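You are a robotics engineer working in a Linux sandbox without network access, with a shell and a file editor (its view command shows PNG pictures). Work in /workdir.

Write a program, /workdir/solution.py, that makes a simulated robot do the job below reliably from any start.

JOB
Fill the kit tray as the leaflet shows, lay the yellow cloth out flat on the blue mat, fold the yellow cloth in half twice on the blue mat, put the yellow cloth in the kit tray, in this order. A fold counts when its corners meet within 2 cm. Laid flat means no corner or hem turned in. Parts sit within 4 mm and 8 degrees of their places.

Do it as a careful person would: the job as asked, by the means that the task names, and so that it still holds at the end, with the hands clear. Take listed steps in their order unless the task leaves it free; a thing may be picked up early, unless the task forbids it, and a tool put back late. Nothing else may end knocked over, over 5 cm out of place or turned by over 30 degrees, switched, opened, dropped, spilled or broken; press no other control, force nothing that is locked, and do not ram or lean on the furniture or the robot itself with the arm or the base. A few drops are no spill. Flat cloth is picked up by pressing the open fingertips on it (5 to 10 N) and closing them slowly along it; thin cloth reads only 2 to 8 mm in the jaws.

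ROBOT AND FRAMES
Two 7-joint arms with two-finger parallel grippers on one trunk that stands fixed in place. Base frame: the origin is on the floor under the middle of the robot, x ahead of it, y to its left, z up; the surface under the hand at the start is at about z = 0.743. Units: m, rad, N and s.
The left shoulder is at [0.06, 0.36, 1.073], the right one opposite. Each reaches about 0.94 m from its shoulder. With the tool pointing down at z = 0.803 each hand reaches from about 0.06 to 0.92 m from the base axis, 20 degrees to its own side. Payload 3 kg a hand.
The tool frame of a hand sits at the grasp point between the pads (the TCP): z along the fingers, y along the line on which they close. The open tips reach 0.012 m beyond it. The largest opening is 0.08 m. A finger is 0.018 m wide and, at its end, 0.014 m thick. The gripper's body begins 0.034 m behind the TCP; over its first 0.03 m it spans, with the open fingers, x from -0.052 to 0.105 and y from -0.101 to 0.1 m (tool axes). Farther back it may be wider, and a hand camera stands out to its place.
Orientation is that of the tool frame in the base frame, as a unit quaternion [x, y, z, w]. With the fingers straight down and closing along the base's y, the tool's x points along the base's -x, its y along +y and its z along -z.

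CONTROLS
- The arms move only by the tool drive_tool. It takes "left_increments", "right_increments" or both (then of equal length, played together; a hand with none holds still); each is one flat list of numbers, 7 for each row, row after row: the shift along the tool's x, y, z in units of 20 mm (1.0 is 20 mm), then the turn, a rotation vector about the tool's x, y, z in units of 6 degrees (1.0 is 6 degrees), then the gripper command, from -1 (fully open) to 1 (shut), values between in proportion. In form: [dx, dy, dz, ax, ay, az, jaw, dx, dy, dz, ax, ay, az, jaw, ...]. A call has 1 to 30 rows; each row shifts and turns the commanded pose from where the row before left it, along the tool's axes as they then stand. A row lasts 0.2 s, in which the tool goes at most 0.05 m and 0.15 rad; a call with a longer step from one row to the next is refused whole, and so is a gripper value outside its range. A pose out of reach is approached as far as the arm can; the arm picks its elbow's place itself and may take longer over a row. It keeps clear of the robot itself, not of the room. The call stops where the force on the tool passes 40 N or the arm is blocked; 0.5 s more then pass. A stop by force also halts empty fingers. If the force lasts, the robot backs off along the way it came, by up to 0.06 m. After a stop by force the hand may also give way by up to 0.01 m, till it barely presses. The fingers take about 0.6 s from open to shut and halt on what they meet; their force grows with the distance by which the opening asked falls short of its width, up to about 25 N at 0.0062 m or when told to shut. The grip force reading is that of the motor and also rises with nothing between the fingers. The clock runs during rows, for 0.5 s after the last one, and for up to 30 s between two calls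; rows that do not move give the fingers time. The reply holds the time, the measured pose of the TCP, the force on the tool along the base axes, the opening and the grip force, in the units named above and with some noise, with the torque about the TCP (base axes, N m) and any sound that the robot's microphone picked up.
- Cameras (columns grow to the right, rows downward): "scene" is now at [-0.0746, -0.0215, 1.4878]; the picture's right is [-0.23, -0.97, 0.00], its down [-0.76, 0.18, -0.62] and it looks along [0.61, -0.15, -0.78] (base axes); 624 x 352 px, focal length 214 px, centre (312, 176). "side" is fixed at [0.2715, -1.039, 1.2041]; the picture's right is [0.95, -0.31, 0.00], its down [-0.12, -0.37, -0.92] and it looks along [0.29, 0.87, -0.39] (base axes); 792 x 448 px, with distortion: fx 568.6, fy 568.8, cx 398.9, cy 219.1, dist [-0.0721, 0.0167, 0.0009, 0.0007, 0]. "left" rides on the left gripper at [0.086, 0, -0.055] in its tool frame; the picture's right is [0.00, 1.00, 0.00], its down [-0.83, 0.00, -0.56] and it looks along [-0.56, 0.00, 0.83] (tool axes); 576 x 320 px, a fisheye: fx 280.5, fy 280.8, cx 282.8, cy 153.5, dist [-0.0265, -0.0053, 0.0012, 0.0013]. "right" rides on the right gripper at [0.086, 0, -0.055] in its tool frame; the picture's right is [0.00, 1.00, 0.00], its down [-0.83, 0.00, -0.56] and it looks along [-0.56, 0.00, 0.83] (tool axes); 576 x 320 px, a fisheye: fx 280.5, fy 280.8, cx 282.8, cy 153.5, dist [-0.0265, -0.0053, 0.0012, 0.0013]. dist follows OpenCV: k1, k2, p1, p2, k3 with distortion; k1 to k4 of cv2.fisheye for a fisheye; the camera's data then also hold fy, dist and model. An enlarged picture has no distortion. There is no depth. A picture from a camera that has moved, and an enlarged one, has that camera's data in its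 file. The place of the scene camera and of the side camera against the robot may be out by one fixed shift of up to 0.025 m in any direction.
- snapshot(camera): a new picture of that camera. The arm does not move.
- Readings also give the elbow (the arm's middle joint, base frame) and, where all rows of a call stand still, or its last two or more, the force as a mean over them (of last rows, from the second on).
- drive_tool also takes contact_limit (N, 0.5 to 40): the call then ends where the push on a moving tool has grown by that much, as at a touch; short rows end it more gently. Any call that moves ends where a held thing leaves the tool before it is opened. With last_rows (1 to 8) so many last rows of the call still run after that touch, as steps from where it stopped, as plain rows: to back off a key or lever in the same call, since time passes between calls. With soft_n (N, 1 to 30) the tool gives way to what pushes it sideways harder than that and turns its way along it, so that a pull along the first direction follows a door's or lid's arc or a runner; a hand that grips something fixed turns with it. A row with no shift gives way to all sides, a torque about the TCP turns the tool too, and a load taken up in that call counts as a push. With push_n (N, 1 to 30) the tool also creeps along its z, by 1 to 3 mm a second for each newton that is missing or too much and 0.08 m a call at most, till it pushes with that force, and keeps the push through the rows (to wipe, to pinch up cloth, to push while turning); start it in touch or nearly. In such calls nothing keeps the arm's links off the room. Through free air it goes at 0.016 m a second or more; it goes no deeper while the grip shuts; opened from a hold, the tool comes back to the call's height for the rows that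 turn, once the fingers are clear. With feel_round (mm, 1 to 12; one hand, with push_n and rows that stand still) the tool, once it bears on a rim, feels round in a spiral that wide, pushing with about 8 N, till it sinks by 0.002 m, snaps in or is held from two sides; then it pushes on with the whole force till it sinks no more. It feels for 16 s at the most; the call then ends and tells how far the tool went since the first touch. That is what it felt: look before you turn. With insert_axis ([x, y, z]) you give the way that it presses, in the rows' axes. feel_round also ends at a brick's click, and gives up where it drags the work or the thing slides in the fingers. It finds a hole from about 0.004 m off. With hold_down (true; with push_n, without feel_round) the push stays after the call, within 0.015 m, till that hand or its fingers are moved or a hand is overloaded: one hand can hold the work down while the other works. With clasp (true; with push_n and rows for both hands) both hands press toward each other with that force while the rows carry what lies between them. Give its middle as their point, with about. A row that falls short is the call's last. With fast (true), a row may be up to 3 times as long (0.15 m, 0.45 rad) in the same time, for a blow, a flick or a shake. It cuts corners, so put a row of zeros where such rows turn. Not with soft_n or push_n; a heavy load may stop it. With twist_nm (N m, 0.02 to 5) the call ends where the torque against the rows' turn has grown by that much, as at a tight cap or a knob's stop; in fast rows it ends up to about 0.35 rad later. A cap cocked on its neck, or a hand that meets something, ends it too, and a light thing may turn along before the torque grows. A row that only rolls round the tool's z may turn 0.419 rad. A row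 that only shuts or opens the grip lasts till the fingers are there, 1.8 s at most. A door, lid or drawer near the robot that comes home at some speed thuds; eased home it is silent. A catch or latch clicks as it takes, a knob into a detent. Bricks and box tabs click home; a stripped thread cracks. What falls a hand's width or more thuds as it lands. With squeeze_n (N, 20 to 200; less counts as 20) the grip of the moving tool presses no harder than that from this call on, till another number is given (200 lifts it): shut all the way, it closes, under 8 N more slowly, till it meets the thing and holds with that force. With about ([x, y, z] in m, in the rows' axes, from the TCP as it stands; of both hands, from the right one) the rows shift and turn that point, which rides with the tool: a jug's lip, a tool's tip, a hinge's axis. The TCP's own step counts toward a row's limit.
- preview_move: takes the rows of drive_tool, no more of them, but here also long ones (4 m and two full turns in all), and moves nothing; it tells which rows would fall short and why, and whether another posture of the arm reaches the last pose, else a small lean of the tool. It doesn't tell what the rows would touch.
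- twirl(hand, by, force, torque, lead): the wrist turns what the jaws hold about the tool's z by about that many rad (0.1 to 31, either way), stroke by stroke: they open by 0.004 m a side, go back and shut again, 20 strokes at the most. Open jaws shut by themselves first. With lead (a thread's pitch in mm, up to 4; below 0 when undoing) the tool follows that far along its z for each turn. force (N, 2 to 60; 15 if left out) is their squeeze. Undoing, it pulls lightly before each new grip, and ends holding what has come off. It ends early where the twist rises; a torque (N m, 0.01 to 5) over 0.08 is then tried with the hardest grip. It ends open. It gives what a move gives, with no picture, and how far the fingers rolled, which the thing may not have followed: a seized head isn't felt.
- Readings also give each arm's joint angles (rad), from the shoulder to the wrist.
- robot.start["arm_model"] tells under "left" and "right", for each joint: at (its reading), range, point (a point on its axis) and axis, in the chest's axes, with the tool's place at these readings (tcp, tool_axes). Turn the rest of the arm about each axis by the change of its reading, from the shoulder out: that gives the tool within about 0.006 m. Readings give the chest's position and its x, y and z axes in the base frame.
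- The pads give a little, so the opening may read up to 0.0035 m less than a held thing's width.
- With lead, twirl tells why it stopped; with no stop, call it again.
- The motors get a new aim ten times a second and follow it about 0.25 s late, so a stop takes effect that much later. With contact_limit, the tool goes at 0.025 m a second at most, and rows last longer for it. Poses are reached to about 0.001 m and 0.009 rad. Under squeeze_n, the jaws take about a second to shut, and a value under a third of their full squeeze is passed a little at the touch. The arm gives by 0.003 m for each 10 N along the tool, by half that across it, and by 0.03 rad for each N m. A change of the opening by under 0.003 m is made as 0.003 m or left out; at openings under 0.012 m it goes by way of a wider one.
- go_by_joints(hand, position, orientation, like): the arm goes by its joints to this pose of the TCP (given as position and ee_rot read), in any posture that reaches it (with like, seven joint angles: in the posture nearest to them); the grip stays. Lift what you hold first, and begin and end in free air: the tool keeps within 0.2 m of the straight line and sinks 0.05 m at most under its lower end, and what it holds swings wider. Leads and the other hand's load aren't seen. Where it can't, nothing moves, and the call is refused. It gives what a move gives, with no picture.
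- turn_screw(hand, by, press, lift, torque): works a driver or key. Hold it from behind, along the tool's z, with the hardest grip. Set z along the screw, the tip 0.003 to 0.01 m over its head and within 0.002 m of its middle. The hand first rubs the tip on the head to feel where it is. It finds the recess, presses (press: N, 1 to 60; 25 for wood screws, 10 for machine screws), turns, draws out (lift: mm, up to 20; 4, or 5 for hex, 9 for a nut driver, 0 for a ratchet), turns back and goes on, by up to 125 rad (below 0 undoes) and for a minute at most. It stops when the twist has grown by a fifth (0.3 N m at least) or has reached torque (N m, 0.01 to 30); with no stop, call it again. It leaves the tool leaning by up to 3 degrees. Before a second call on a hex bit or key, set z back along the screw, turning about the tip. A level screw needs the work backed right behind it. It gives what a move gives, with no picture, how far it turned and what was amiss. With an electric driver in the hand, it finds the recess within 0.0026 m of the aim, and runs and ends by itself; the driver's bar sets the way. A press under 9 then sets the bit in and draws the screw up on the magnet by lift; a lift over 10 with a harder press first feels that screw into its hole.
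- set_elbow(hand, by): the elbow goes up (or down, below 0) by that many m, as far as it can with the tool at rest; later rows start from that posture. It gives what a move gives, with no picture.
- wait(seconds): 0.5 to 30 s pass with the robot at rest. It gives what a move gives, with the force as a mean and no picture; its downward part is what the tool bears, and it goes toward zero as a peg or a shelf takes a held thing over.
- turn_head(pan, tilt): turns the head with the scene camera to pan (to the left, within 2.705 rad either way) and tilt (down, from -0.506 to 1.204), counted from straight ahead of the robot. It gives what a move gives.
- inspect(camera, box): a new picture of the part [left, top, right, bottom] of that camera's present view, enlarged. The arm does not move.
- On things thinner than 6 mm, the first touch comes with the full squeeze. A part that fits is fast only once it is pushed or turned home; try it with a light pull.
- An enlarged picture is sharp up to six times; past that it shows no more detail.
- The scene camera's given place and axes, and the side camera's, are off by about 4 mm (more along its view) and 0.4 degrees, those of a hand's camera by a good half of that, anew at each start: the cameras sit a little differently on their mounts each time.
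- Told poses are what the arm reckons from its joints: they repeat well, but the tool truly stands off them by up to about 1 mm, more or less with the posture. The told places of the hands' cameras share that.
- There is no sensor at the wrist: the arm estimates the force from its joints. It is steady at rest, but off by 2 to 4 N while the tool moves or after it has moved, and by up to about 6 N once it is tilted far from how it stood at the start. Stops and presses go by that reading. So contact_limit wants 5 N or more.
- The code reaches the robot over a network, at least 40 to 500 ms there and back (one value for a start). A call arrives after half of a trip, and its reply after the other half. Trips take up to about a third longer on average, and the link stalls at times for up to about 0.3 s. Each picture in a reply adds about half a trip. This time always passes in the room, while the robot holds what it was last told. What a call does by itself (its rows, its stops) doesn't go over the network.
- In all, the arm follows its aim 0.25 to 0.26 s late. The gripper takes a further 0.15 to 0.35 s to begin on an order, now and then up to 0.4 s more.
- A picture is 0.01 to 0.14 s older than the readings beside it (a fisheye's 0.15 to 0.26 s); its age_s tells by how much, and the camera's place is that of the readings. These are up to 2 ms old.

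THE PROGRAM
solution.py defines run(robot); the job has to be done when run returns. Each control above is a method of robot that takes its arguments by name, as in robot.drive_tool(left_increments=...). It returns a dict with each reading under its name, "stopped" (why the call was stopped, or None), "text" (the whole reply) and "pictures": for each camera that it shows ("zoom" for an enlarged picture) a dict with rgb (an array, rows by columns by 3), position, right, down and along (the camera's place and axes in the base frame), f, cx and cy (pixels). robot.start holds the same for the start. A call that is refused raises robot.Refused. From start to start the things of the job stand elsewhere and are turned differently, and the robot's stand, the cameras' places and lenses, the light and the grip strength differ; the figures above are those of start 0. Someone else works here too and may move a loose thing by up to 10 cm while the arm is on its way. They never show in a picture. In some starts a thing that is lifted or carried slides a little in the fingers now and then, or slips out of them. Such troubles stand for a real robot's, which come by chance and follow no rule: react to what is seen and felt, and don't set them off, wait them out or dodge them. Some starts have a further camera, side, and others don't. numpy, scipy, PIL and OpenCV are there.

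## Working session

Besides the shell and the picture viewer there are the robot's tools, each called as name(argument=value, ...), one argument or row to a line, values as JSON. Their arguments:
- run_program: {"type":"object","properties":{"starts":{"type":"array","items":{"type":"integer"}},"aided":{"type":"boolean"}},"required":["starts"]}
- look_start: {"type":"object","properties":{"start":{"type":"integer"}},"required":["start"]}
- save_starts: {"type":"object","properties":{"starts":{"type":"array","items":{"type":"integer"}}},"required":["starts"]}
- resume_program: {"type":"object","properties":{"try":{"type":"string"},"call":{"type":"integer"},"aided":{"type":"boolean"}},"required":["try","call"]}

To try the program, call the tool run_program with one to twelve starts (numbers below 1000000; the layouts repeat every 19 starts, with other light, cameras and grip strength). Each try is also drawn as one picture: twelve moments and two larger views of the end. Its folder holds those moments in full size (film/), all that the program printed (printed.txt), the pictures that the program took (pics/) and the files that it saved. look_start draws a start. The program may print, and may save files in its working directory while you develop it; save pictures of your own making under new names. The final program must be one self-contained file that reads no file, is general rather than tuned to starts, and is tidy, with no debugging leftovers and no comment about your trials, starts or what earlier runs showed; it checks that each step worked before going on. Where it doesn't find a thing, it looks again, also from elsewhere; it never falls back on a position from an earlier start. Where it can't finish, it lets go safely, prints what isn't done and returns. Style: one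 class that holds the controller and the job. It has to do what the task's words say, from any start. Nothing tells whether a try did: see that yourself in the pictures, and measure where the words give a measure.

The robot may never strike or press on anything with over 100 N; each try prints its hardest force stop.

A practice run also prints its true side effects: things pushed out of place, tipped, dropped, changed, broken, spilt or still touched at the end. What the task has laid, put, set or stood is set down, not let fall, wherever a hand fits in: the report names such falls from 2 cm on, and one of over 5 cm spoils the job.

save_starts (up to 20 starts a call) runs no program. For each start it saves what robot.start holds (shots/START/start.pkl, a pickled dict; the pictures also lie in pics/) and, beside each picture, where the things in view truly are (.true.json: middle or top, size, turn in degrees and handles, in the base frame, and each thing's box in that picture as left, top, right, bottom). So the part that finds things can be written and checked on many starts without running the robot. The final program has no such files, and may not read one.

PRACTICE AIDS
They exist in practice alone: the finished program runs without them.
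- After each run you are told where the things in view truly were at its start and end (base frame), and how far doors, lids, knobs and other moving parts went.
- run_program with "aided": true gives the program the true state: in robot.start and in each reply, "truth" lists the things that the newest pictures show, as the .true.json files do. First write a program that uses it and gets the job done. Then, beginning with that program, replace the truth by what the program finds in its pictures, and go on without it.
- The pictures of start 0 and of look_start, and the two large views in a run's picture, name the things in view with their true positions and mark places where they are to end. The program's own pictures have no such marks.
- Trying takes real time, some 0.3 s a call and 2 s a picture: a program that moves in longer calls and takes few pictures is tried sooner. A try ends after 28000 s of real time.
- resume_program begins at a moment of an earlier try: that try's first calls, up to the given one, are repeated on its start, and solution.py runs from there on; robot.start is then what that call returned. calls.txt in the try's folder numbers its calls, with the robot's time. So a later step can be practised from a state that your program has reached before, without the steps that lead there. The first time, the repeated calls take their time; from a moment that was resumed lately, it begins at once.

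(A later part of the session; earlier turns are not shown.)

```bash
cd /workdir; sed -n 205,290p dev/cloth.py; cat dev/top.py; cat dev/y.py; cat dev/fx.py; cat dev/mkr.sh; cat dev/mk.sh
```

```text
        """Lowers what the hands hold onto the mat, opens them and takes them apart."""
        holding = [hand for hand in HANDS if self.holds_cloth(hand)]
        if len(holding) == 1 and self.aim[holding[0]][0][2] > 0.83:
            self.use(holding[0])
            self.move({holding[0]: dict(at=[*self.mat + [-0.03, -0.02], 0.95])},
                      {holding[0]: dict(at=[*self.mat + [-0.03, 0.13], 0.82])})
        low = {hand: dict(at=[*self.aim[hand][0][:2], 0.775]) for hand in holding if self.aim[hand][0][2] > 0.776}
        if low:
            self.move(low, step=0.02, contact_limit=12)
        if holding or min(self.aim[hand][0][2] for hand in HANDS) < 0.84:
            self.release(*HANDS)
        self.part()

    def part(self):
        """Takes hands that stand close together up and away from each other."""
        for _ in range(3):
            if self.apart() > 0.25:
                return
            away = 0.07 * self.unit(self.aim['left'][0] - self.aim['right'][0])
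            if self.move({hand: self.raised(hand, 0.83) for hand in HANDS},
                         {hand: dict(at=np.add(self.raised(hand, 0.87)['at'], sign * away), pitch=0)
                          for hand, sign in zip(HANDS, (1, -1))}, step=0.05):
                return
            for hand, side in zip(HANDS, (1, -1)):
                self.call('set_elbow', hand=hand, by=0.3)
                self.move({hand: dict(at=self.aim[hand][0] + [0, 0.04 * side, 0.01])})

    def swing(self, legs):
        """Swings the hanging cloth out behind the hands and lays it down after them, so that nothing tucks under."""
        if not self.move(legs[0], step=0.05, rest=3):
            return False
        self.move(*[dict(leg, rows=1) for leg in legs[1:]], fast=True)
        for hand in legs[0]:
            if abs(self.state[hand + '_joint angles'][2]) > 0.8:
                self.call('set_elbow', hand=hand, by=0.3)
        return self.holds_cloth(*legs[0])

    def trail(self):
        """Lets the cloth hang from the left hand and lays it out at full length, to the left."""
        self.use('left')
        y = max(self.mat[1] - 0.15, -0.17)
        x = np.clip(self.mat[0] - 0.03, 0.46, self.farthest('left', y, TOUCH + TRAIL[0][1]))
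        self.move({'left': self.raised('left', 0.95)}, step=0.05)
        return self.swing([{'left': dict(at=[x, y + along, TOUCH + rise], yaw=-90)} for along, rise in TRAIL])

    def lay(self, end, apart, length, direction=90, way=1):
        """Lays down what hangs by this length between the hands, so that they arrive at the end."""
        forward = way * self.heading(direction - 90)
        return self.swing([self.pair(end - back * length * forward, apart, TOUCH + max(rise * length, 0.009), direction)
                           for back, rise in SWING])

    def spread(self, end, widest, length=0.29, way=1):
        """Lets the cloth hang between both hands, as taut as it gets up to the widest, and lays it down along x."""
        top = TOUCH + length
        far = min(self.farthest('left', end[1] + widest / 2, top), self.farthest('right', end[1] - widest / 2, top))
        end = np.array([min(end[0], far + 0.03 if way > 0 else far - length), end[1]])
        start, apart = end - [way * SWING[0][0] * length, 0], min(self.apart(), widest)
        left = self.aim['left'][0][:2]
        direction = self.nearest(self.angle(left - self.aim['right'][0][:2]), 90, 360)
        rise = [self.pair(left - self.apart() / 2 * self.heading(turn), self.apart(), z, turn)
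                for turn, z in zip(np.linspace(direction, min(direction, 105), 4), (0.78, 0.81, 0.85, 0.9))]
        if not self.move(*rise, self.pair(start, apart, top)):
            return False
        taut = not self.move(self.pair(start, widest, top), step=0.003, rest=1, contact_limit=5)
        print('apart', apart, self.apart(), taut)
        return self.holds_cloth(*HANDS) and self.lay(end, self.apart() - 0.012 * taut, length, way=way)

    # ------------------------------------------------------------------ laying the cloth flat

    def fetch(self, outline):
        """Brings the cloth from the tray, or from beside it, to the middle of the mat."""
        spots = np.vstack([outline[::5] + share * (outline.mean(axis=0) - outline[::5]) for share in (0.25, 0.6, 0.9)])
        in_tray = np.abs(spots - self.tray - [CLOTH_PLACE, 0]).max(axis=1) < 0.055
        spots = spots[in_tray | self.clear('right', spots)]
        if not len(spots):
            raise LookupError('the cloth lies where no hand can pinch it')
        self.use('right')
        if self.pinch({'right': (spots[np.argmax(spots[:, 1])], 0, PLEAT)}):
            self.move({'right': self.raised('right', 1.12)}, step=0.03)
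            self.move({'right': dict(at=[*self.mat + [-0.07, -0.05], 1.12])}, step=0.03)

    def far_tip(self, outline):
        """The index of the tip that lies farthest from the left hand, and each point's distance from that hand."""
        held = self.position('left')[:2]
        reach = np.linalg.norm(outline - held, axis=1)
        return self.tip(outline, reach * (outline[:, 1] < held[1])), reach

    # ------------------------------------------------------------------ the whole job

    def check_kit(self):
        """Makes sure that the parts still sit in their places."""
        self.use('right')
        self.find_tray()
        self.seated = [colour for colour in PARTS if self.is_seated(colour)]
        if len(self.seated) < len(PARTS):
            raise LookupError('not all parts sit in their places any more')

    def retire(self):
        """Sets down what the hands still hold and takes them clear."""
        for hand in HANDS:
            at = self.aim[hand][0]
            if self.holds_cloth(hand):
                self.move({hand: dict(at=[at[0], at[1], min(at[2], 0.775)])}, step=0.005, contact_limit=6)
                self.let_go(hand, 0.08)
        self.part()
        for hand in HANDS:
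            self.use(hand)

    def work(self):
        steps = {'fill the tray': self.fill_tray, 'lay out, fold and stow the cloth': self.pack_cloth,
                 'check the tray': self.check_kit}
        try:
            self.use('right')
            self.find_mat()
            for name in list(steps):
                steps[name]()
                del steps[name]
        except (LookupError, self.robot.Refused) as trouble:
            print(f'Not done: {"; ".join(steps)} ({trouble}).')
        try:
            self.retire()
        except self.robot.Refused as trouble:
            print(f'Not done: take the hands clear ({trouble}).')


def run(robot):
    Job(robot).work()
def stage(J,tag,n,o=None):
    J.put_down(); o=look(J,tag) if n<3 else J.find_cloth(J.tray+[CLOTH_PLACE,0]); J.is_folded(o,n); print('RES',tag,'top',truth(J,'yellow cloth')['top_z'],'c',J.ncall); return o
def rp(J,tag,box=(183,90,383,290)): prof(J,f"{tag} {J.width('right')}",['right'],box)
def dbg(J,tag):
    _dbg(J,tag); rp(J,tag)
CLOSEUPS=False
def fr(J,tag,f):
    k=own(J); a=k[:,:2]@J.heading(f); b=k[:,:2]@J.heading(f+90); D=np.linalg.norm(k[:,None,:2]-k[None,:,:2],axis=2).max()
    print('DBG',tag,'fwd',np.round(1000*(a-a.mean())),'side',np.round(1000*(b-b.mean())),'z',np.round(1000*(k[:,2]-.744)),'gap',round(1000*D),[J.width(h) for h in HANDS])
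def dl(J,tag,pic=True):
    k=own(J); D=np.linalg.norm(k[:,None,:2]-k[None,:,:2],axis=2)
    print('DBG',tag,'d01 d23 d12 d03',[round(1000*D[i,j]) for i,j in((0,1),(2,3),(1,2),(0,3))],'z',np.round(1000*(k[:,2]-.744)),[J.width(h) for h in HANDS])
    if pic: prof(J,tag,['right'],(163,60,403,300))
def frame(J,o):
    near_right, far_right, far_left, near_left = J.square(o, STRIP_TURN)[0]
    forward = J.unit(far_right + far_left - near_right - near_left); direction = J.angle(forward) + 90; along = J.heading(direction)
    return (near_left + far_left) / 2 - EDGE * along, direction, along, forward
def grab(J,rise,jaws=0.05,lift=0.04,back=0.124,drop=0.0):
    restore(J,ST); J.opening['right']=0.05; direction=J.aim['right'][1][0]; along=J.heading(direction); forward=J.heading(direction-90); spot=J.aim['left'][0][:2].copy()
    J.aim['left']=(J.aim['left'][0],(direction-180,10,0),J.aim['left'][2])
    P=lambda b,r,**m: dict(at=[*spot-b*along,TOUCH+r],**m)
    J.move({'left':P(0,lift),'right':P(back,0.055,pitch=10,jaws=jaws)},dict({'right':P(back,rise)},step=0.01),step=0.02,rest=1); rp(J,'in')
    J.move({'right':dict(jaws=0.012),'rows':8},rest=1); J.clench(['right']); rp(J,'shut'); dl(J,'shut',False)
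    J.move({'left':P(0,0.08),'right':P(back+0.002,0.078-drop)},step=0.015)
    st={h:J.aim[h][0][:2] for h in HANDS}; mid=np.mean(list(st.values()),0); end=np.array([0.59,-0.07])
    leg=lambda b,r:{h:dict(at=[*end-b*forward+p-mid,TOUCH+max(r-drop*(h=='right'),0.008)]) for h,p in st.items()}
    J.move({h:J.raised(h,TOUCH+0.165-drop*(h=='right')) for h in HANDS},leg(0.18,0.165),step=0.03,rest=2); hf(J,'up',forward)
    J.move(*[leg(*p) for p in DRAPE[1:]]); hf(J,'down',forward); rp(J,'down')
def outl(run,n): return pickle.load(open(f'/workdir/runs/{run}/o{n:02d}.pkl','rb'))['outline']
def gl(J,tag,f,pic=True):
    k=own(J); D=np.linalg.norm(k[:,None,:2]-k[None,:,:2],axis=2).max(); m=J.position('right')[:2]
    print('DBG',tag,'fwd',np.round(1000*(k[:,:2]-m)@f),'side',np.round(1000*(k[:,:2]-m)@J.heading(J.angle(f)+90)),'z',np.round(1000*(k[:,2]-.744)),'gap',round(1000*D),J.width('right'),J.position('right')[2])
    if pic: rp(J,tag)
def bite2(J,spot,inward,jaws,lean,force,last=0.014,shift=0.005):
    yaw=J.angle(inward)-90; f=-inward
    J.touch({'right':(spot-inward*jaws/2,yaw,jaws)},lean*inward)
    leg=lambda rows,o:{'right':dict(at=[*spot-o/2*inward,J.aim['right'][0][2]],jaws=o),'rows':rows}
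    J.move(leg(5,jaws),push_n=force); gl(J,'press',f)
    mid=(jaws+last)/2; n=int((jaws-last)/0.0066)
    J.move(leg(n,mid),rest=1,push_n=force); gl(J,'half',f)
    J.move(leg(n,last),rest=2,push_n=force); gl(J,'pushed',f)
    J.clench(['right'],shift*inward); gl(J,'shut',f)
    J.move({'right':dict(J.raised('right',TOUCH+0.008),roll=0)},step=0.004); gl(J,'lift',f)
    return yaw
def totray(J,yaw,turn=-90,ahead=0.047):
    forward=J.heading(turn); end=J.tray+[CLOTH_PLACE,0]+ahead*forward; J.fw=forward
    J.drape(['right'],end,forward,turn+90-yaw,OVER_RIM)
    J.move({'right':dict(jaws=0.05)},{'right':dict(at=[*end+0.007*forward,TOUCH+0.008])},step=0.005); J.move({'right':J.raised('right',0.85)},step=0.02); stage(J,'T',3)
def letstand(J,forward,jaws=0.03,ahead=0.004):
    sp={h:J.aim[h][0][:2] for h in HANDS}; L=lambda a,r,**k:{h:dict(at=[*p+a*forward,TOUCH+r],**k) for h,p in sp.items()}
    J.move(dict(L(0,0.008,jaws=jaws),rows=3),dict(L(0,0.008),rows=2),L(ahead,0.04),dict(L(ahead,0.14),step=0.03),step=0.008)
def regrip(J,spot,inward,jaws=0.04,rise=0.006):
    yaw=J.angle(inward)-90; f=-inward; L=lambda r,**k:{'right':dict(at=[*spot,TOUCH+r],**k)}
    J.move({'right':J.raised('right',0.85)},L(0.1,yaw=yaw,pitch=0,roll=0,jaws=jaws),L(0.035),dict(L(rise),step=0.008),step=0.05,rest=1); gl(J,'in',f)
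    J.move({'right':dict(jaws=0.012),'rows':6},rest=1); J.clench(['right']); gl(J,'shut',f)
    return yaw
def rolled(J,path,forward,end,log=True):
    st={h:J.aim[h][0][:2] for h in HANDS}; mid=np.mean(list(st.values()),0)
    for b,r,ro in path:
        leg={h:dict(at=[*end-b*forward+p-mid,TOUCH+r],roll=-ro*float(np.sign(J.heading(J.aim[h][1][0]+90)@forward))) for h,p in st.items()}
        ok=J.move(leg,step=0.03)
        if log: hf(J,f'{b} {r} {ro} {ok}',forward)
def _dbg(J,tag):
    k=own(J); hs=[h for h in HANDS if J.opening[h]==0 and J.aim[h][0][2]<1.0]; m=np.mean([J.position(h)[:2] for h in hs or HANDS],0)
    print('DBG',tag,[J.width(h) for h in hs],' | '.join('%d %d z%d'%(*(1000*(q[:2]-m)),1000*(q[2]-.744)) for q in k))
Job.debug=_dbg
_bi=Job.bite
def bite(J,grips,*a):
    r=_bi(J,grips,*a); print('pinch ->',r,[J.width(h) for h in grips]); return r
Job.bite=bite
_isf=Job.is_folded
def is_folded(J,o,n):
    r=_isf(J,o,n); g=gaps(J); wide=g[2]>200; g=g[:2] if n==1 else g[-1:]; print(f'RES f{n}','T' if r else 'F',g,'c',J.ncall)
    k=np.array(truth(J,'yellow cloth')['own_corners']); m=k[:,:2].mean(0); print('CORNERS',n,' | '.join('%d %d z%d'%(*(1000*(q[:2]-m)),1000*(q[2]-.744)) for q in k))
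    if max(g)<60 and CLOSEUPS:
        P=J.square(o,STRIP_TURN if n<3 else -90)[0]
        for p in P[[0,1] if n==1 else [0]]: cpic(J,p,f'f{n}')
    return max(g)<=30 and (n>1 or wide)
Job.is_folded=is_folded
_lf=Job.lay_flat
def lay_flat(J):
    o=_lf(J); t=truth(J,'yellow cloth'); print('RES flat',t['lies_open'],min(spread(t)[:4]),min(spread(t)[4:]),'t',int(J.state['time']),'c',J.ncall); return o
Job.lay_flat=lay_flat
CLOSEUPS=True
def cpic(J,p,tag,yaw=0):
    pic=J.close_look('right',[*p,0.748],yaw,J.steepest('right',p,0.64,0.8),jaws=0.08); t=truth(J,'yellow cloth'); J.nc=getattr(J,'nc',0)+1
    pickle.dump(dict(truth=t,tag=tag,p=p,view=J.nv,pic={**pic,'rgb':np.uint8(np.clip(pic['rgb'],0,255))}),open(f'c{J.nc:02d}.pkl','wb'))

def hf(J,tag,f):
    k=own(J); hs=[h for h in HANDS if J.aim[h][0][2]<1.0]; m=np.mean([J.position(h)[:2] for h in hs],0); a=(k[:,:2]-m)@f; b=(k[:,:2]-m)@J.heading(J.angle(f)+90); D=np.linalg.norm(k[:,None,:2]-k[None,:,:2],axis=2).max()
    o=getattr(J,'order',[0,1,2,3]); print('DBG',tag,'fwd',np.round(1000*a[o]),'side',np.round(1000*b[o]),'z',np.round(1000*(k[o,2]-.744)),'gap',round(1000*D),[J.width(h) for h in hs])
_dr=Job.drape
def drape(J,hands,end,forward,*a):
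    J.fw=forward; return _dr(J,hands,end,forward,*a)
Job.drape=drape
_ff=Job.first_fold
def first_fold(J,o):
    k=own(J); J.top=list(np.argsort(k[:,0])[:2]); J.fw=None; return _ff(J,o)
Job.first_fold=first_fold
_sf=Job.second_fold
def second_fold(J,o):
    k=own(J); f=J.heading(STRIP_TURN); J.fw=f; top=getattr(J,'top',[0,1]); low=[i for i in range(4) if i not in top]
    t=sorted(top,key=lambda i:-k[i,:2]@f); l=sorted(low,key=lambda i:-k[i,:2]@f); J.order=[t[0],l[0],l[1],t[1]]
    m=k[:,:2].mean(0); print('DBG strip fwd',np.round(1000*(k[J.order,:2]-m)@f),'side',np.round(1000*(k[J.order,:2]-m)@J.heading(STRIP_TURN+90)),'z',np.round(1000*(k[J.order,2]-.744)))
    _sf(J,o); hf(J,'landed',J.fw)
Job.second_fold=second_fold
def debug(J,tag):
    if tag=='arch': return
    if tag!='in': hf(J,tag,J.fw if J.fw is not None else J.heading(0))
    if tag in('in','shut') or tag=='down' and J.width('right')>0.0026: prof(J,f"{tag} {J.width('right')}",['right'],(183,90,383,290))
Job.debug=debug
cd /workdir/dev; cat job.py cloth.py top.py hook.py chook.py fx.py $1.py > /workdir/solution.py; echo "ST=$(grep -h STATE /workdir/runs/$2/log.txt | sed 's/.*STATE//')" >> /workdir/solution.py; python3 -m py_compile /workdir/solution.py
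cd /workdir/dev; cat job.py cloth.py top.py hook.py chook.py fx.py $1.py > /workdir/solution.py; python3 -m py_compile /workdir/solution.py
```

```bash
cd /workdir; sed -n 1,330p dev/job.py
```

```text
"""Fills the kit tray, lays the cloth flat, folds it twice and puts it in the tray."""
import cv2
import numpy as np
from scipy.spatial.transform import Rotation

HANDS = ('left', 'right')
SHOULDER = {'left': np.array([0.06, 0.36]), 'right': np.array([0.06, -0.36])}
EASY_YAW = {'left': -65, 'right': 50}
CAMERA_PLACE = np.array([0.086, 0.0, -0.055])
CAMERA_AXIS = np.array([-0.56, 0.0, 0.83])
CLOSE_BOX = (173, 43, 393, 263)
CLOTH_BOX = (110, 0, 456, 250)
ARCH_BOX = (163, 60, 403, 300)
CLOSE = 0.19
STRAIGHT_DOWN = -34
TIPS = 0.012

TABLE, MAT, TRAY_FLOOR, RACK, RIM, POST = 0.740, 0.743, 0.744, 0.762, 0.780, 0.778
FUSES = ('yellow', 'blue', 'red', 'green')
TAPE = 'purple'
PARTS = FUSES + (TAPE,)
MAT_SIDES, TRAY_SIDES = (0.42, 0.40), (0.308, 0.228)
TABLE_EDGE = 0.24
CARRY, CARRY_STEP = 0.797, 0.025
SIDE = 0.30
CLOTH_TOP = MAT + 0.002
TOUCH = 0.7565
SWING = ((0.14, 1), (0.55, 1), (0.96, 1), (0.65, 0.79), (0.38, 0.38), (0.14, 0.12), (0.07, 0.08), (0, 0.06), (0, 0.03), (0, 0))
TRAIL = ((0, 0.42), (0.12, 0.385), (0.24, 0.32), (0.35, 0.23), (0.44, 0.125), (0.51, 0.04), (0.56, 0.018))
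UNROLL = ((3, 0.05), (2, 0.05), (1.6, 0.3), (1.1, 0.6), (0.3, 0.55), (0.3, 0.1))
NIP, BITE, PLEAT, EDGE, LAYER = 0.026, 0.039, 0.046, 0.011, 0.0012
STROKE = ((0.005, 0), (0.02, 0.005), (0.032, 0.002))
DRAPE = ((0.18, 0.165), (0.18, 0.138), (0.11, 0.103), (0.05, 0.058), (0.015, 0.023), (0, 0.008))
OVER_RIM = ((0.19, 0.048), (0.05, 0.048), (0, 0.008))
CLOTH_PLACE, FREE = -0.04, 0.108
STRIP_TURN = -38
RELAY = np.array([-0.1, 0.08])
FUSE_RADIUS, FUSE_HEIGHT, FUSE_GRIP = 0.011, 0.050, 0.034
TAPE_RADIUS, TAPE_HEIGHT = 0.028, 0.019
GRIP = {**dict.fromkeys(FUSES, FUSE_GRIP), TAPE: 0.020}

# hue, half range of the hue, least saturation; in pictures balanced on the table top
COLOURS = {'yellow': (45, 15, 0.54), 'red': (3, 16, 0.42), 'green': (128, 36, 0.30),
           'blue': (219, 22, 0.22), 'purple': (280, 28, 0.28)}
TABLE_COLOUR = np.array([1.0, 0.883, 0.68])


class Job:
    """The controller of both arms, the picture analysis and the steps of the job."""

    def __init__(self, robot):
        self.robot = robot
        self.state = dict(robot.start)
        self.aim, self.opening = {}, {}
        for hand in HANDS:
            self.settle(hand, True)
            self.opening[hand] = self.width(hand) if self.width(hand) > 0.012 else 0.0
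        self.gain = {hand: np.ones(3) for hand in HANDS}
        self.camera_shift = {hand: np.zeros(3) for hand in HANDS}
        self.mat = self.tray = self.tray_turn = None
        self.seats, self.parts, self.last_seen, self.mistaken, self.seated = {}, {}, {}, {}, []
        self.balanced, self.calibrated = dict.fromkeys(HANDS, False), dict.fromkeys(HANDS, False)

    # ------------------------------------------------------------------ geometry

    @staticmethod
    def unit(v):
        return v / np.maximum(np.linalg.norm(v, axis=-1, keepdims=True), 1e-9)

    @staticmethod
    def heading(angle):
        return np.array([np.cos(np.radians(angle)), np.sin(np.radians(angle))])

    @staticmethod
    def angle(v):
        return float(np.degrees(np.arctan2(v[1], v[0])))

    @staticmethod
    def nearest(angle, wanted, period=180):
        """The angle, changed by whole periods, that lies nearest to the wanted one."""
        return wanted + (angle - wanted + period / 2) % period - period / 2

    @staticmethod
    def tool(yaw, pitch=0.0, roll=0.0):
        """Fingers down; the camera faces against yaw, pitch leans the wrist that way, roll lifts the finger at yaw + 90."""
        return Rotation.from_euler('ZYX', [yaw, -pitch, roll], degrees=True) * Rotation.from_quat([0, 1, 0, 0])

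    # ------------------------------------------------------------------ controller

    def call(self, name, **arguments):
        reply = getattr(self.robot, name)(**arguments)
        self.state.update(reply)
        return reply

    def position(self, hand):
        return np.array(self.state[hand + '_position'])

    def width(self, hand):
        return self.state[hand + '_gripper_width']

    def settle(self, hand, turned):
        """Takes the measured place as the commanded one, and the measured turn too if it has left the aim."""
        turn = Rotation.from_quat(self.state[hand + '_ee_rot'])
        if not turned and (turn * self.aim[hand][2].inv()).magnitude() < 0.025:
            self.aim[hand] = (self.position(hand), *self.aim[hand][1:])
            return
        yaw, pitch, roll = (turn * self.tool(0).inv()).as_euler('ZYX', degrees=True)
        self.aim[hand] = (self.position(hand), (self.nearest(yaw, EASY_YAW[hand], 360), -pitch, roll), turn)

    def move(self, *legs, step=0.04, rest=0, **options):
        """Drives through the legs and tells whether the hands arrived.

        A leg gives each hand a dict with some of at, yaw, pitch, roll and jaws, and may set its step or rows.
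        """
        hands = [hand for hand in HANDS if any(hand in leg for leg in legs)]
        now = {h: np.r_[self.aim[h][0], self.aim[h][1], self.opening[h]] for h in hands}
        path = {hand: [] for hand in hands}
        for leg in legs:
            goal, rows = {}, 1
            for hand in hands:
                wish, old = leg.get(hand, {}), now[hand]
                goal[hand] = new = np.r_[wish.get('at', old[:3]), [
                    wish.get(name, value) for name, value in zip(('yaw', 'pitch', 'roll', 'jaws'), old[3:])]]
                rows = max(rows, np.linalg.norm(new[:3] - old[:3]) / leg.get('step', step),
                           np.linalg.norm(new[3:6] - old[3:6]) / 8.0)
            rows = leg.get('rows', int(np.ceil(rows - 1e-6)))
            for hand in hands:
                path[hand] += list(np.linspace(now[hand], goal[hand], rows + 1)[1:])
            now = goal
        for hand in hands:
            path[hand] += [now[hand]] * rest
        for first in range(0, len(path[hands[0]]), 30):
            rows = {hand + '_increments': self.increments(hand, path[hand][first:first + 30]) for hand in hands}
            reply = self.call('drive_tool', **rows, **options)
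            stopped = reply['stopped'] or ''
            off = {hand: np.linalg.norm(self.position(hand) - self.aim[hand][0]) for hand in hands}
            for hand in hands:
                if stopped or off[hand] > 0.0012:
                    self.settle(hand, 'now the measured one' in stopped)
            if stopped or max(off.values()) > 0.012 and 'push_n' not in options:
                return False
        return True

    def reach(self, hand, **wish):
        """Moves one hand through free air and takes out what it is then still off."""
        self.move({hand: wish})
        for _ in range(2):
            off = np.linalg.norm(self.position(hand) - wish['at'])
            if off > 0.0007 and not self.state['stopped']:
                self.settle(hand, False)
                self.move({hand: wish})
        return np.linalg.norm(self.position(hand) - wish['at']) < 0.003

    def increments(self, hand, poses):
        rows = []
        for pose in poses:
            at, _, turn = self.aim[hand]
            new = self.tool(*pose[3:6])
            rows += [*turn.inv().apply(pose[:3] - at) / 0.02, *(turn.inv() * new).as_rotvec() / np.radians(6),
                     np.clip(1 - pose[6] / 0.04, -1, 1)]
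            self.aim[hand], self.opening[hand] = (pose[:3], tuple(pose[3:6]), new), pose[6]
        return [float(value) for value in rows]

    def raised(self, hand, z):
        """A leg's entry that takes the hand straight up to z, if it is lower."""
        at = self.aim[hand][0]
        return dict(at=[at[0], at[1], max(at[2], z)])

    def travel(self, hand, wish):
        """Takes the hand up and through free air by its joints, which also gives the arm its usual posture."""
        if self.aim[hand][0][2] < 0.89 or self.opening[hand] != wish.get('jaws', self.opening[hand]):
            self.move({hand: dict(self.raised(hand, 0.9), jaws=wish.get('jaws', self.opening[hand]))}, step=0.05)
        way = np.radians(self.angle(np.subtract(wish['at'][:2], SHOULDER[hand])))
        inward = 1 if hand == 'right' else -1
        like = [inward * way, 0, 0, 2.2, 0, 0.8, inward * (way - np.radians(wish['yaw']))]
        try:
            self.call('go_by_joints', hand=hand, position=[float(value) for value in wish['at']],
                      orientation=self.tool(wish['yaw'], wish['pitch']).as_quat().tolist(), like=np.array(like).tolist())
        except self.robot.Refused:
            self.move({hand: wish}, step=0.05, rest=2)
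        else:
            self.settle(hand, True)

    def aside(self, hand):
        """A leg's entry for the place where a hand waits, out of the other one's way."""
        if hand == 'left':
            return dict(at=[0.48, 0.44, 1.12], yaw=0, pitch=0, roll=0)
        return dict(at=[0.45, -0.45, 1.08], yaw=0, pitch=0, roll=0)

    # ------------------------------------------------------------------ pictures

    def picture(self, hand, box=None):
        if box is None:
            picture = dict(self.call('snapshot', camera=hand)['pictures'][hand])
        else:
            picture = dict(self.call('inspect', camera=hand, box=list(box))['pictures']['zoom'])
        picture['position'] = picture['position'] + self.aim[hand][2].apply(self.camera_shift[hand])
        picture['rgb'] = np.float32(picture['rgb'] * self.gain[hand])
        return picture

    def viewpoint(self, point, distance, yaw, pitch):
        """A leg's entry that has the hand's camera look at the point."""
        at = np.asarray(point) - self.tool(yaw, pitch).apply(CAMERA_PLACE + distance * CAMERA_AXIS)
        return dict(at=at, yaw=yaw, pitch=pitch, roll=0)

    def balance(self, hand, picture):
        """Sets the camera's colour gains so that the table top to the left of the mat has its usual colour."""
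        table = self.plan(picture, self.grid(self.mat + [-0.08, 0.33], 0.11, 0.005), TABLE).reshape(-1, 3)
        table = table[table.min(axis=1) > 20]
        if len(table) > 1000:
            self.gain[hand] = 150 * TABLE_COLOUR / np.median(table, axis=0)
            picture['rgb'] = np.float32(picture['rgb'] * self.gain[hand])
            self.balanced[hand] = True

    @staticmethod
    def project(picture, points):
        ray = np.asarray(points, float) - picture['position']
        x, y, z = ray @ picture['right'], ray @ picture['down'], ray @ picture['along']
        if picture.get('model') == 'fisheye':
            radius = np.hypot(x, y) + 1e-9
            angle = np.arctan2(radius, z)
            scale = angle * (1 + sum(k * angle ** (2 * i + 2) for i, k in enumerate(picture['dist']))) / radius
        else:
            scale = 1 / np.maximum(z, 1e-6)
        return np.stack([picture['cx'] + picture['f'] * x * scale,
                         picture['cy'] + picture.get('fy', picture['f']) * y * scale], -1)

    @staticmethod
    def grid(centre, half, cell):
        """The x and y of the cells of a square map."""
        steps = np.arange(-round(half / cell), round(half / cell) + 1) * cell
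        return np.stack(np.meshgrid(centre[0] + steps, centre[1] + steps, indexing='ij'), -1)

    def plan(self, picture, grid, z, layer=None):
        """The picture, or a layer made of it, as a map of the level plane at z."""
        pixels = np.float32(self.project(picture, np.dstack([grid, np.full(grid.shape[:2], z)])))
        return cv2.remap(picture['rgb'] if layer is None else layer, pixels - 0.5, None, cv2.INTER_LINEAR)

    @staticmethod
    def tint(rgb, colour):
        """From 0 to 1 for each pixel: how well it has the colour."""
        hue, saturation, value = cv2.split(cv2.cvtColor(cv2.GaussianBlur(rgb, (0, 0), 0.7), cv2.COLOR_RGB2HSV))
        if colour == 'grey':
            return np.clip((0.30 - saturation) / 0.14, 0, 1) * np.clip((value - 70) / 30, 0, 1)
        middle, spread, least = COLOURS[colour]
        off = np.abs((hue - middle + 180) % 360 - 180)
        return (np.clip(2.5 - 2 * off / spread, 0, 1) * np.clip(0.5 + (saturation - least) / 0.16, 0, 1)
                * np.clip((value - 15) / 20, 0, 1))

    @staticmethod
    def ring_mean(layer, cell, inner, outer):
        """The mean of the map over a ring round each cell."""
        n = int(outer / cell) + 1
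        radius = np.hypot(*np.mgrid[-n:n + 1, -n:n + 1])
        kernel = np.clip(outer / cell + 0.5 - radius, 0, 1)
        if inner:
            kernel *= np.clip(radius - inner / cell + 0.5, 0, 1)
        return cv2.filter2D(layer, -1, np.float32(kernel / kernel.sum()))

    @staticmethod
    def peak(score, grid):
        """The place and the height of the map's highest peak."""
        i, j = np.unravel_index(np.argmax(score), score.shape)
        near = np.s_[max(i - 4, 0):i + 5, max(j - 4, 0):j + 5]
        weight = np.clip(score[near] - (score[i, j] - 0.08), 0, None)
        return np.tensordot(weight, grid[near], 2) / weight.sum(), float(score[i, j])

    # ------------------------------------------------------------------ finding things

    def rectangle(self, picture, colour, z, sides):
        """The middle and the turn of the rectangle of this colour and size (along x, along y), or None."""
        grid = self.grid(picture['position'], 0.7, 0.002)
        mask = np.uint8(self.plan(picture, grid, z, self.tint(picture['rgb'], colour)) > 0.4)
        mask = cv2.morphologyEx(mask, cv2.MORPH_CLOSE, np.ones((3, 3), np.uint8))
        for contour in cv2.findContours(mask, cv2.RETR_EXTERNAL, cv2.CHAIN_APPROX_NONE)[0]:
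            if cv2.contourArea(contour) * 0.002 ** 2 > 0.5 * sides[0] * sides[1]:
                middle, size, turn = cv2.minAreaRect(np.float32(grid[contour[:, 0, 1], contour[:, 0, 0]]))
                if np.abs(np.sort(size) - np.sort(sides)).max() < 0.03:
                    return np.array(middle), self.nearest(turn, 0, 90)
        return None

    def fuse_score(self, picture, colour, grid, floor):
        """How well a fuse of this colour, standing on the floor at each cell, fits the picture."""
        cell = grid[1, 0, 0] - grid[0, 0, 0]
        tint = self.tint(picture['rgb'], colour)
        levels = [self.plan(picture, grid, floor + height, tint) for height in (0.020, 0.028, 0.036)]
        body = np.min([self.ring_mean(level, cell, 0.005, 0.009) for level in levels], axis=0)
        around = self.ring_mean(levels[1], cell, 0.02, 0.026)
        grey = self.plan(picture, grid, floor + FUSE_HEIGHT, self.tint(picture['rgb'], 'grey'))
        top = self.plan(picture, grid, floor + FUSE_HEIGHT, tint)
        tip = self.ring_mean(grey * (1 - top), cell, 0, 0.004) - 0.5 * self.ring_mean(grey, cell, 0.006, 0.009)
        return body * (0.45 * (1 - around) + 0.8 * np.clip(tip, 0, 1))

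    def lying_fuse(self, picture, colour, grid, floor, free=True):
        """The middle, the score and the tip's direction of the best fit of a fuse that lies on its side."""
        cell = grid[1, 0, 0] - grid[0, 0, 0]
        vivid = self.tint(picture['rgb'], colour) * np.clip(np.ptp(picture['rgb'], axis=2) / 90, 0, 1.2)
        vivid, grey = (self.plan(picture, grid, floor + FUSE_RADIUS, layer)
                       for layer in (vivid, self.tint(picture['rgb'], 'grey')))
        offsets = self.grid((0, 0), 0.036, cell)
        scores = []
        for direction in range(0, 360, 10):
            along, across = offsets @ self.heading(direction), np.abs(offsets @ self.heading(direction + 90))

            def mean(layer, start, end, inner, outer):
                kernel = np.float32((along > start) & (along < end) & (across >= inner) & (across < outer))
                return cv2.filter2D(layer, -1, kernel / kernel.sum())

            body = np.minimum(mean(vivid, -0.02, -0.008, 0, 0.01), mean(vivid, -0.002, 0.014, 0, 0.008))
            outside = (mean(vivid, -0.02, 0.01, 0.012, 0.018) + mean(vivid, -0.03, -0.021, 0, 0.011)
                       + mean(vivid, 0.015, 0.026, 0.008, 0.014)) / 3
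            ends = (mean(grey, -0.025, -0.02, 0, 0.01) + mean(grey, 0.02, 0.025, 0, 0.004)) / 2
            scores.append((0.6 * (body - outside) + 0.8 * ends * np.minimum(2 * body, 1)) * free)
        direction = int(np.argmax([score.max() for score in scores]))
        return *self.peak(scores[direction], grid), 10 * direction

    def tape_score(self, picture, grid, floor):
        cell = grid[1, 0, 0] - grid[0, 0, 0]
        top = self.plan(picture, grid, floor + TAPE_HEIGHT, self.tint(picture['rgb'], TAPE))
        return (self.ring_mean(top, cell, 0.021, TAPE_RADIUS) - self.ring_mean(top, cell, 0.013, 0.020)
                - 0.3 * self.ring_mean(top, cell, TAPE_RADIUS, 0.034))

    def part_score(self, picture, colour, grid, floor):
        if colour == TAPE:
            return self.tape_score(picture, grid, floor)
        return self.fuse_score(picture, colour, grid, floor)

    def seat_score(self, picture, colour, grid):
        """How well the ring of this colour, or for the tape the post, fits the picture at each cell."""
        cell = grid[1, 0, 0] - grid[0, 0, 0]
```

```bash
cd /workdir; for s in 77 78 79 80 81 82 83 84 85 86 87 88; do echo "== $s"; grep -hE "^(DBG|RES|arch|CORNERS)" runs/144_start$s/log.txt | cut -c1-170; done 2>/dev/null | head -190
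```

```text
== 77
== 78
== 79
== 80
== 81
== 82
== 83
== 84
== 85
== 86
== 87
== 88
```

```bash
cd /workdir; cat dev/hook.py dev/chook.py dev/d6.py dev/res.sh dev/ev.sh; sed -n 290,312p dev/cloth.py; ls runs | tail -20
```

```text
import builtins, functools, traceback, pickle, time as _time
_log=open('log.txt','w'); _depth=[0]
def print(*a): builtins.print('  '*_depth[0],*a,file=_log); _log.flush()
def _f(v):
    if isinstance(v,np.ndarray): return str(np.round(v,4).tolist()) if v.size<14 else f'arr{v.shape}'
    if isinstance(v,(float,np.floating)): return '%.4g'%v
    if isinstance(v,dict): return 'pic' if 'rgb' in v else '{'+','.join(f'{k}:{_f(x)}' for k,x in v.items())+'}'
    if isinstance(v,(list,tuple)): return '('+','.join(_f(x) for x in v)+')' if len(v)<12 else f'list{len(v)}'
    return 'fn' if callable(v) else str(v)
def trace(*names):
    for n in names:
        raw=Job.__dict__[n]; static=isinstance(raw,staticmethod); f=raw.__func__ if static else raw
        def w(self,*a,_f0=f,_n=n,_s=static,**k):
            print(f'{_n}',*map(_f,a),f"t={self.state['time']:.0f} c={self.ncall}"); _depth[0]+=1
            try: r=_f0(*a,**k) if _s else _f0(self,*a,**k)
            finally: _depth[0]-=1
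            if r is not None: print(f' {_n} ->',_f(r))
            return r
        setattr(Job,n,w)
Job.ncall=0
_call=Job.call
def call(self,name,**k):
    r=_call(self,name,**k); self.ncall+=name!='preview_move'
    if name not in('snapshot','inspect') and (r.get('stopped') or 'push_n' in k or 'contact_limit' in k):
        hs=[h for h in HANDS if h+'_increments' in k]
        print('~',self.ncall,{a:b for a,b in k.items() if 'incr' not in a},(r['stopped'] or '')[:75],*[f"{h[0]}{r[h+'_position']} F{r[h+'_contact_force']} w{r[h+'_gripper_width']}" for h in hs])
        if 'feel_round' in k: print(r['text'][:400])
    return r
Job.call=call
_move=Job.move
def move(self,*l,**k):
    r=_move(self,*l,**k)
    if not r and not self.state['stopped']: print('SHORT',_f(l[-1]),self.state['left_position'],self.state['right_position'])
    return r
Job.move=move
_peak=Job.peak
def peak(s,g):
    r=_peak(s,g); print('peak',_f(r)); return r
Job.peak=staticmethod(peak)
def truth(J,name,key=None):
    tr=J.state.get('truth') or []
    for t in (tr['things'] if isinstance(tr,dict) else tr):
        if t['name'].startswith(name) and (key is None or key in t): return t
def run(robot):
    J=Job(robot); t0=_time.time()
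    try: dev(J)
    except Exception: _depth[0]=0; print(traceback.format_exc()); builtins.print('EXC',traceback.format_exc()[-200:])
    print('end t',J.state['time'],'calls',J.ncall,'real',round(_time.time()-t0))

Job.nv=0; Job.tag=''
def spread(t):
    k=np.array(t['own_corners'])[:,:2]; D=np.linalg.norm(k[:,None]-k[None],axis=2)
    return [round(D[i,j]*1000) for i,j in((0,1),(2,3),(1,2),(0,3),(0,2),(1,3))]
_outline=Job.outline
def outline(self,pic,centre,*a,**k):
    r=_outline(self,pic,centre,*a,**k); t=truth(self,'yellow cloth'); c=self.mat+[0,0.04] if abs(centre[1]-self.mat[1])<0.2 else centre
    self.dc=c; g=self.grid(c,0.27,0.001); im=np.ascontiguousarray(np.uint8(np.clip(self.plan(pic,g,CLOTH_TOP),0,255))[::-1,::-1,::-1])
    if t:
        for i,kk in enumerate(t['own_corners']): q=px(self,kk); cv2.circle(im,q,4,(0,0,255),1); cv2.putText(im,str(i),(q[0]+6,q[1]),0,0.9,(0,0,255),2)
    area=0 if r is None else cv2.contourArea(np.float32(r))/0.09
    self.nv+=1; cv2.putText(im,f"{self.nv} {self.tag} {area:.2f}",(5,32),0,1.1,(255,255,255),2); self.im=im; cv2.imwrite(f'v{self.nv:02d}.png',im)
    print(f'VIEW {self.nv} {self.tag} c={self.ncall} area {area:.3f}',t and (t['lies_open'],spread(t),t['top_z']),'j3',self.state['left_joint angles'][2],self.state['right_joint angles'][2])
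    pickle.dump(dict(outline=r,truth=t,mat=self.mat,pic={**pic,'rgb':np.uint8(np.clip(pic['rgb'],0,255))}),open(f'o{self.nv:02d}.pkl','wb'))
    return r
Job.outline=outline
def px(J,k): return (int((J.dc[1]+0.27-k[1])*1000),int((J.dc[0]+0.27-k[0])*1000))
_pinch=Job.pinch
def pinch(self,grips,*a,**k):
    if self.nv:
        for h,(p,yaw,jaws) in grips.items(): d=self.heading(yaw+90)*jaws/2; cv2.line(self.im,px(self,p-d),px(self,p+d),(0,255,0),3)
        cv2.imwrite(f'v{self.nv:02d}.png',self.im)
    r=_pinch(self,grips,*a,**k); print('pinch ->',r,[self.width(h) for h in grips]); return r
Job.pinch=pinch
def clear_parts(J):
    P=[truth(J,c+(' tape' if c==TAPE else ' service')) for c in PARTS]
    J.use('right'); J.find_mat(); J.tray=J.mat+[-0.03,-0.345]; J.tray_turn=0; J.seats={'yellow':J.tray+[0.11,-0.0145]}
    J.calibrate('right',[*J.seats['yellow'],RACK],lambda p,g:J.seat_score(p,'yellow',g),90); J.use('left')
    J.cloth_cells=np.zeros((0,2)); J.parts={c:np.array(t['centre'][:2]) for c,t in zip(PARTS,P) if t}
    for i,c in enumerate(list(J.parts)):
        p=J.parts[c]; yaw=J.free_yaw('left',c); del J.parts[c]; z=0.76 if c==TAPE else 0.774; q=np.array([max(J.mat[0]-0.17,0.36)+0.06*i,J.mat[1]+0.68])
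        L=lambda p,z,**k:{'left':dict(at=[*p,z],**k)}
        J.move(L(p,0.86,yaw=yaw,pitch=0,jaws=0.08 if c==TAPE else 0.044),dict(L(p,z),step=0.03),{'left':dict(jaws=0)},step=0.05,rest=2)
        J.move(L(p,0.85),L(np.maximum(p,[0.36,-1]),0.85),L(q,0.85,yaw=-90),L(q,z+0.006),{'left':dict(jaws=0.08)},L(q,0.87),step=0.05)
    print('STATE',dict(mat=J.mat.tolist(),shift=J.camera_shift['right'].tolist(),gain=J.gain['right'].tolist()))
def restore(J,st):
    J.mat=np.array(st['mat']); J.tray=J.mat+[-0.03,-0.345]; J.tray_turn=0; J.camera_shift['right']=np.array(st['shift']); J.gain['right']=np.array(st['gain']); J.balanced['right']=True
    if 'tray' in st: J.tray=np.array(st['tray']); J.tray_turn=st['turn']; J.seats={k:np.array(v) for k,v in st['seats'].items()}

def look(J,tag):
    J.use('right'); J.tag=tag; o=J.see_cloth(); J.tag=''; return o
def area(o): return cv2.contourArea(np.float32(o))/0.09

def find(J):
    o=look(J,'T1')
    if o is None or o[:,1].mean()>J.mat[1]+0.17:
        c=J.mat+[0.1,0.3] if o is None else o.mean(0); J.use('left'); o=J.see_cloth('left',c-J.mat)
    return o
def state(run):
    import ast
    return ast.literal_eval([l for l in open(f'/workdir/runs/{run}/log.txt') if 'STATE' in l][0].split('STATE')[1].strip())
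Job.ns=0
def closeup(J,p,tag,yaw=0,pitch=-10):
    pic=J.close_look('right',[*p,0.745],yaw,pitch,jaws=0.08); im=np.ascontiguousarray(np.uint8(np.clip(pic['rgb'],0,255))[...,::-1]); t=truth(J,'yellow cloth')
    if t:
        for i,k in enumerate(t['own_corners']): q=tuple(int(v) for v in J.project(pic,k)); cv2.circle(im,q,5,(0,0,255),1)
    h,w=im.shape[:2]; s=min(h,w)//3; im=cv2.resize(im[h//2-s:h//2+s,w//2-s:w//2+s],(300,300)); cv2.putText(im,tag,(5,25),0,0.8,(255,255,255),2); J.ns+=1; cv2.imwrite(f's{J.ns:02d}.png',im)
def own(J):
    J.call('snapshot',camera='scene'); t=truth(J,'yellow cloth'); return np.array(t['own_corners'])
Job.debug=lambda J,tag:None
def sidecam(J,tag,p,half=0.2,cam='scene'):
    sc=dict(J.call('snapshot',camera=cam)['pictures'][cam]); H,W=sc['rgb'].shape[:2]
    p=np.array(p,float); u=J.project(sc,p); r=half/np.linalg.norm(p-sc['position'])*sc['f']
    box=[int(np.clip(v,0,m)) for v,m in zip([u[0]-r,u[1]-r,u[0]+r,u[1]+r],[W,H,W,H])]
    im=np.ascontiguousarray(J.call('inspect',camera=cam,box=box)['pictures']['zoom']['rgb'][...,::-1]); t=truth(J,'yellow cloth')
    h,w=im.shape[:2]; s=min(h,w)//2; im=cv2.resize(im[h//2-s:h//2+s,w//2-s:w//2+s],(400,400))
    cv2.putText(im,tag,(10,24),0,0.8,(0,0,255),2); J.ns+=1; cv2.imwrite(f's{J.ns:02d}.png',im); print(tag,J.position('left'),J.position('right'),t and t['own_corners'])

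for _n in ('unroll','smooth','turn_over','unfold'):
    def _w(self,o,*a,_f0=getattr(Job,_n),_n=_n):
        r=_f0(self,o,*a); self.tag=_n[:2]+(str(a[0]) if a else ''); return r
    setattr(Job,_n,_w)
def gaps(J):
    k=np.array(truth(J,'yellow cloth')['own_corners'])[:,:2]; D=np.linalg.norm(k[:,None]-k[None],axis=2)
    return sorted(int(D[i,j]*1000) for i in range(4) for j in range(i))
def show(J,tag,k0=None):
    k=own(J); print('RES',tag,' | '.join('%d %d z%d'%(*(1000*(k[i,:2]-(0 if k0 is None else k0[i,:2]))),1000*(k[i,2]-.744)) for i in range(4))); return k
def prof(J,tag,hands=HANDS,box=(208,170,358,300)):
    ims=[]
    for h in hands:
        pic=J.call('inspect',camera=h,box=list(box))['pictures']['zoom']; im=np.ascontiguousarray(pic['rgb'][...,::-1]); t=truth(J,'yellow cloth')
        if t:
            for k in t['own_corners']: q=tuple(int(v) for v in np.clip(J.project(pic,k),-999,9999)); cv2.circle(im,q,5,(0,0,255),2)
        im=cv2.resize(im,(460,int(460*im.shape[0]/im.shape[1])),interpolation=cv2.INTER_AREA); ims.append(im[:,::-1] if h=="left" else im)
    im=np.ascontiguousarray(np.vstack([i[40:40+460//len(ims)] if len(ims)>1 else i for i in ims])); cv2.putText(im,tag,(5,24),0,0.8,(0,0,255),2); J.ns+=1; cv2.imwrite(f's{J.ns:02d}.png',im)
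trace('spin','unfold','turn_over','smooth','unroll','first_fold','second_fold','stow','fetch')
_pe=Job.pinch_edge
def pinch_edge(J,hand,o,i,inset,yaw=None):
    if hand=='left':
        k=np.array(truth(J,'yellow cloth')['own_corners'])[:,:2]; best=None
        for q in k:
            d=np.linalg.norm(o-q,axis=1); j=int(np.argmin(d)); sc=J.bend(o)[1][j]-40*d[j]
            if d[j]<0.014 and J.clear('left',o[j]) and sc>0.1 and (best is None or sc>best[0]): best=(sc,j)
        if best: i=best[1]; inset=0.027
    return _pe(J,hand,o,i,inset,yaw)
Job.pinch_edge=pinch_edge
def dev(J):
    clear_parts(J); J.t0=J.state['time']; print('RES start t',int(J.t0),'c',J.ncall)
    _fl=J.flatness
    def fl(o):
        if J.state['time']>J.t0+CAP-120 and J.share(o)<0.8 or J.state['time']>J.t0+CAP+60: raise LookupError('time')
        r=_fl(o)
        return 0.95 if J.state['time']>J.t0+CAP-60 and J.share(o)>0.89 and J.on_mat(o) and J.square(o)[1].max()<0.016 else r
    J.flatness=fl
    try:
        while True: print('RES done' if J.fold_and_stow(J.lay_flat()) else 'RES redo')
    except LookupError as e: print('Not done',e)
CAP=450
cd /workdir; r=$(ls runs | tail -1); echo $r; grep -E "arch|CORNERS|RES|DBG|hems|Error|line |SHORT|left the|passed its|blocked|jam|pinch ->|folded|missing" runs/$r/log.txt | cut -c1-200
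python3 - $r ${1:-310} ${2:-6} <<'PY'
import sys,glob,cv2,os,numpy as np
run,w,per=sys.argv[1],int(sys.argv[2]),int(sys.argv[3]); fs=sorted(glob.glob(f'/workdir/runs/{run}/v[0-9]*.png'))+sorted(glob.glob(f'/workdir/runs/{run}/s[0-9]*.png'))
ims=[cv2.imread(f) for f in fs]; ims=[cv2.resize(i,(w,int(w*i.shape[0]/i.shape[1])),interpolation=cv2.INTER_AREA) for i in ims]
H=max(i.shape[0] for i in ims); ims=[np.pad(i,((0,H-i.shape[0]+4),(0,2),(0,0))) for i in ims]; ims+=[np.zeros_like(ims[0])]*(-len(ims)%per)
cv2.imwrite('/workdir/dev/m.png',np.vstack([np.hstack(ims[i:i+per]) for i in range(0,len(ims),per)]))
PY
cd /workdir; for d in $(ls -d runs/$1_start* | sort -t t -k3 -n); do echo "${d##*start}: $(grep -E 'Not done|length|SHORT|pinch ->|left the|passed its|blocked|Error|apart|^ *RES|^end|^ *(spin|unroll|smooth|fetch|turn_over|unfold) arr' $d/log.txt | sed -E 's/.*length (0\.[0-9]{3}).*/L\1/; s/.*apart 0\.([0-9]{1,3})[0-9]* 0\.([0-9]{1,3})[0-9]* (.).*/A\1-\2\3/; s/.*pinch -> T.*/p/; s/.*pinch -> F[a-z]* (.*)/pF\1/; s/.*SHORT.*/SHORT/; s/.*left the tool.*/LOST/; s/.*passed its.*/FORCE/; s/.*blocked.*/BLOCK/; s/^ *RES//; s/^ *(spin|unroll|fetch|smooth|turn_over|unfold|fold) arr[^)]*\) ?(-?[0-9]?).*/\1\2/' | tr '\n' ' ')"; done
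        return self.tip(outline, reach * (outline[:, 1] < held[1])), reach

    def take_corner(self, outline):
        """Hangs the cloth by one tip after the other till its length shows that the left hand has a corner."""
        askew = sum(np.abs(self.bend(outline, span)[1] - np.sqrt(0.5)) for span in (4, 12, 40))
        i = int(np.argmax(np.linalg.norm(outline - outline.mean(axis=0), axis=1) - askew + 9 * self.clear('left', outline)))
        for needed, inset in ((0.31, 0.027), (0.305, 0.027), (0.3, 0.027), (0.29, 0.048), (0.29, 0.027), (0.27, 0.027)):
            if not self.holds_cloth('left'):
                self.use('left')
                if not self.pinch_edge('left', outline, i, inset):
                    return None
            if not self.trail():
                return None
            outline = self.see_cloth(offset=(self.position('left')[0], 0.06) - self.mat)
            i, reach = self.far_tip(outline)
            print('length', reach[i])
            if reach[i] > needed:
                return outline
            self.release('left')
        return None

    def unfold(self, outline):
        """Stretches the cloth from corner to corner, so that a third corner shows, and spreads it by that one."""
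137_start51
138_start51
139_start51
140_start51
141_start51
142_start51
143_start51
144_start77
144_start78
144_start79
144_start80
144_start81
144_start82
144_start83
144_start84
144_start85
144_start86
144_start87
144_start88
145_start51
```

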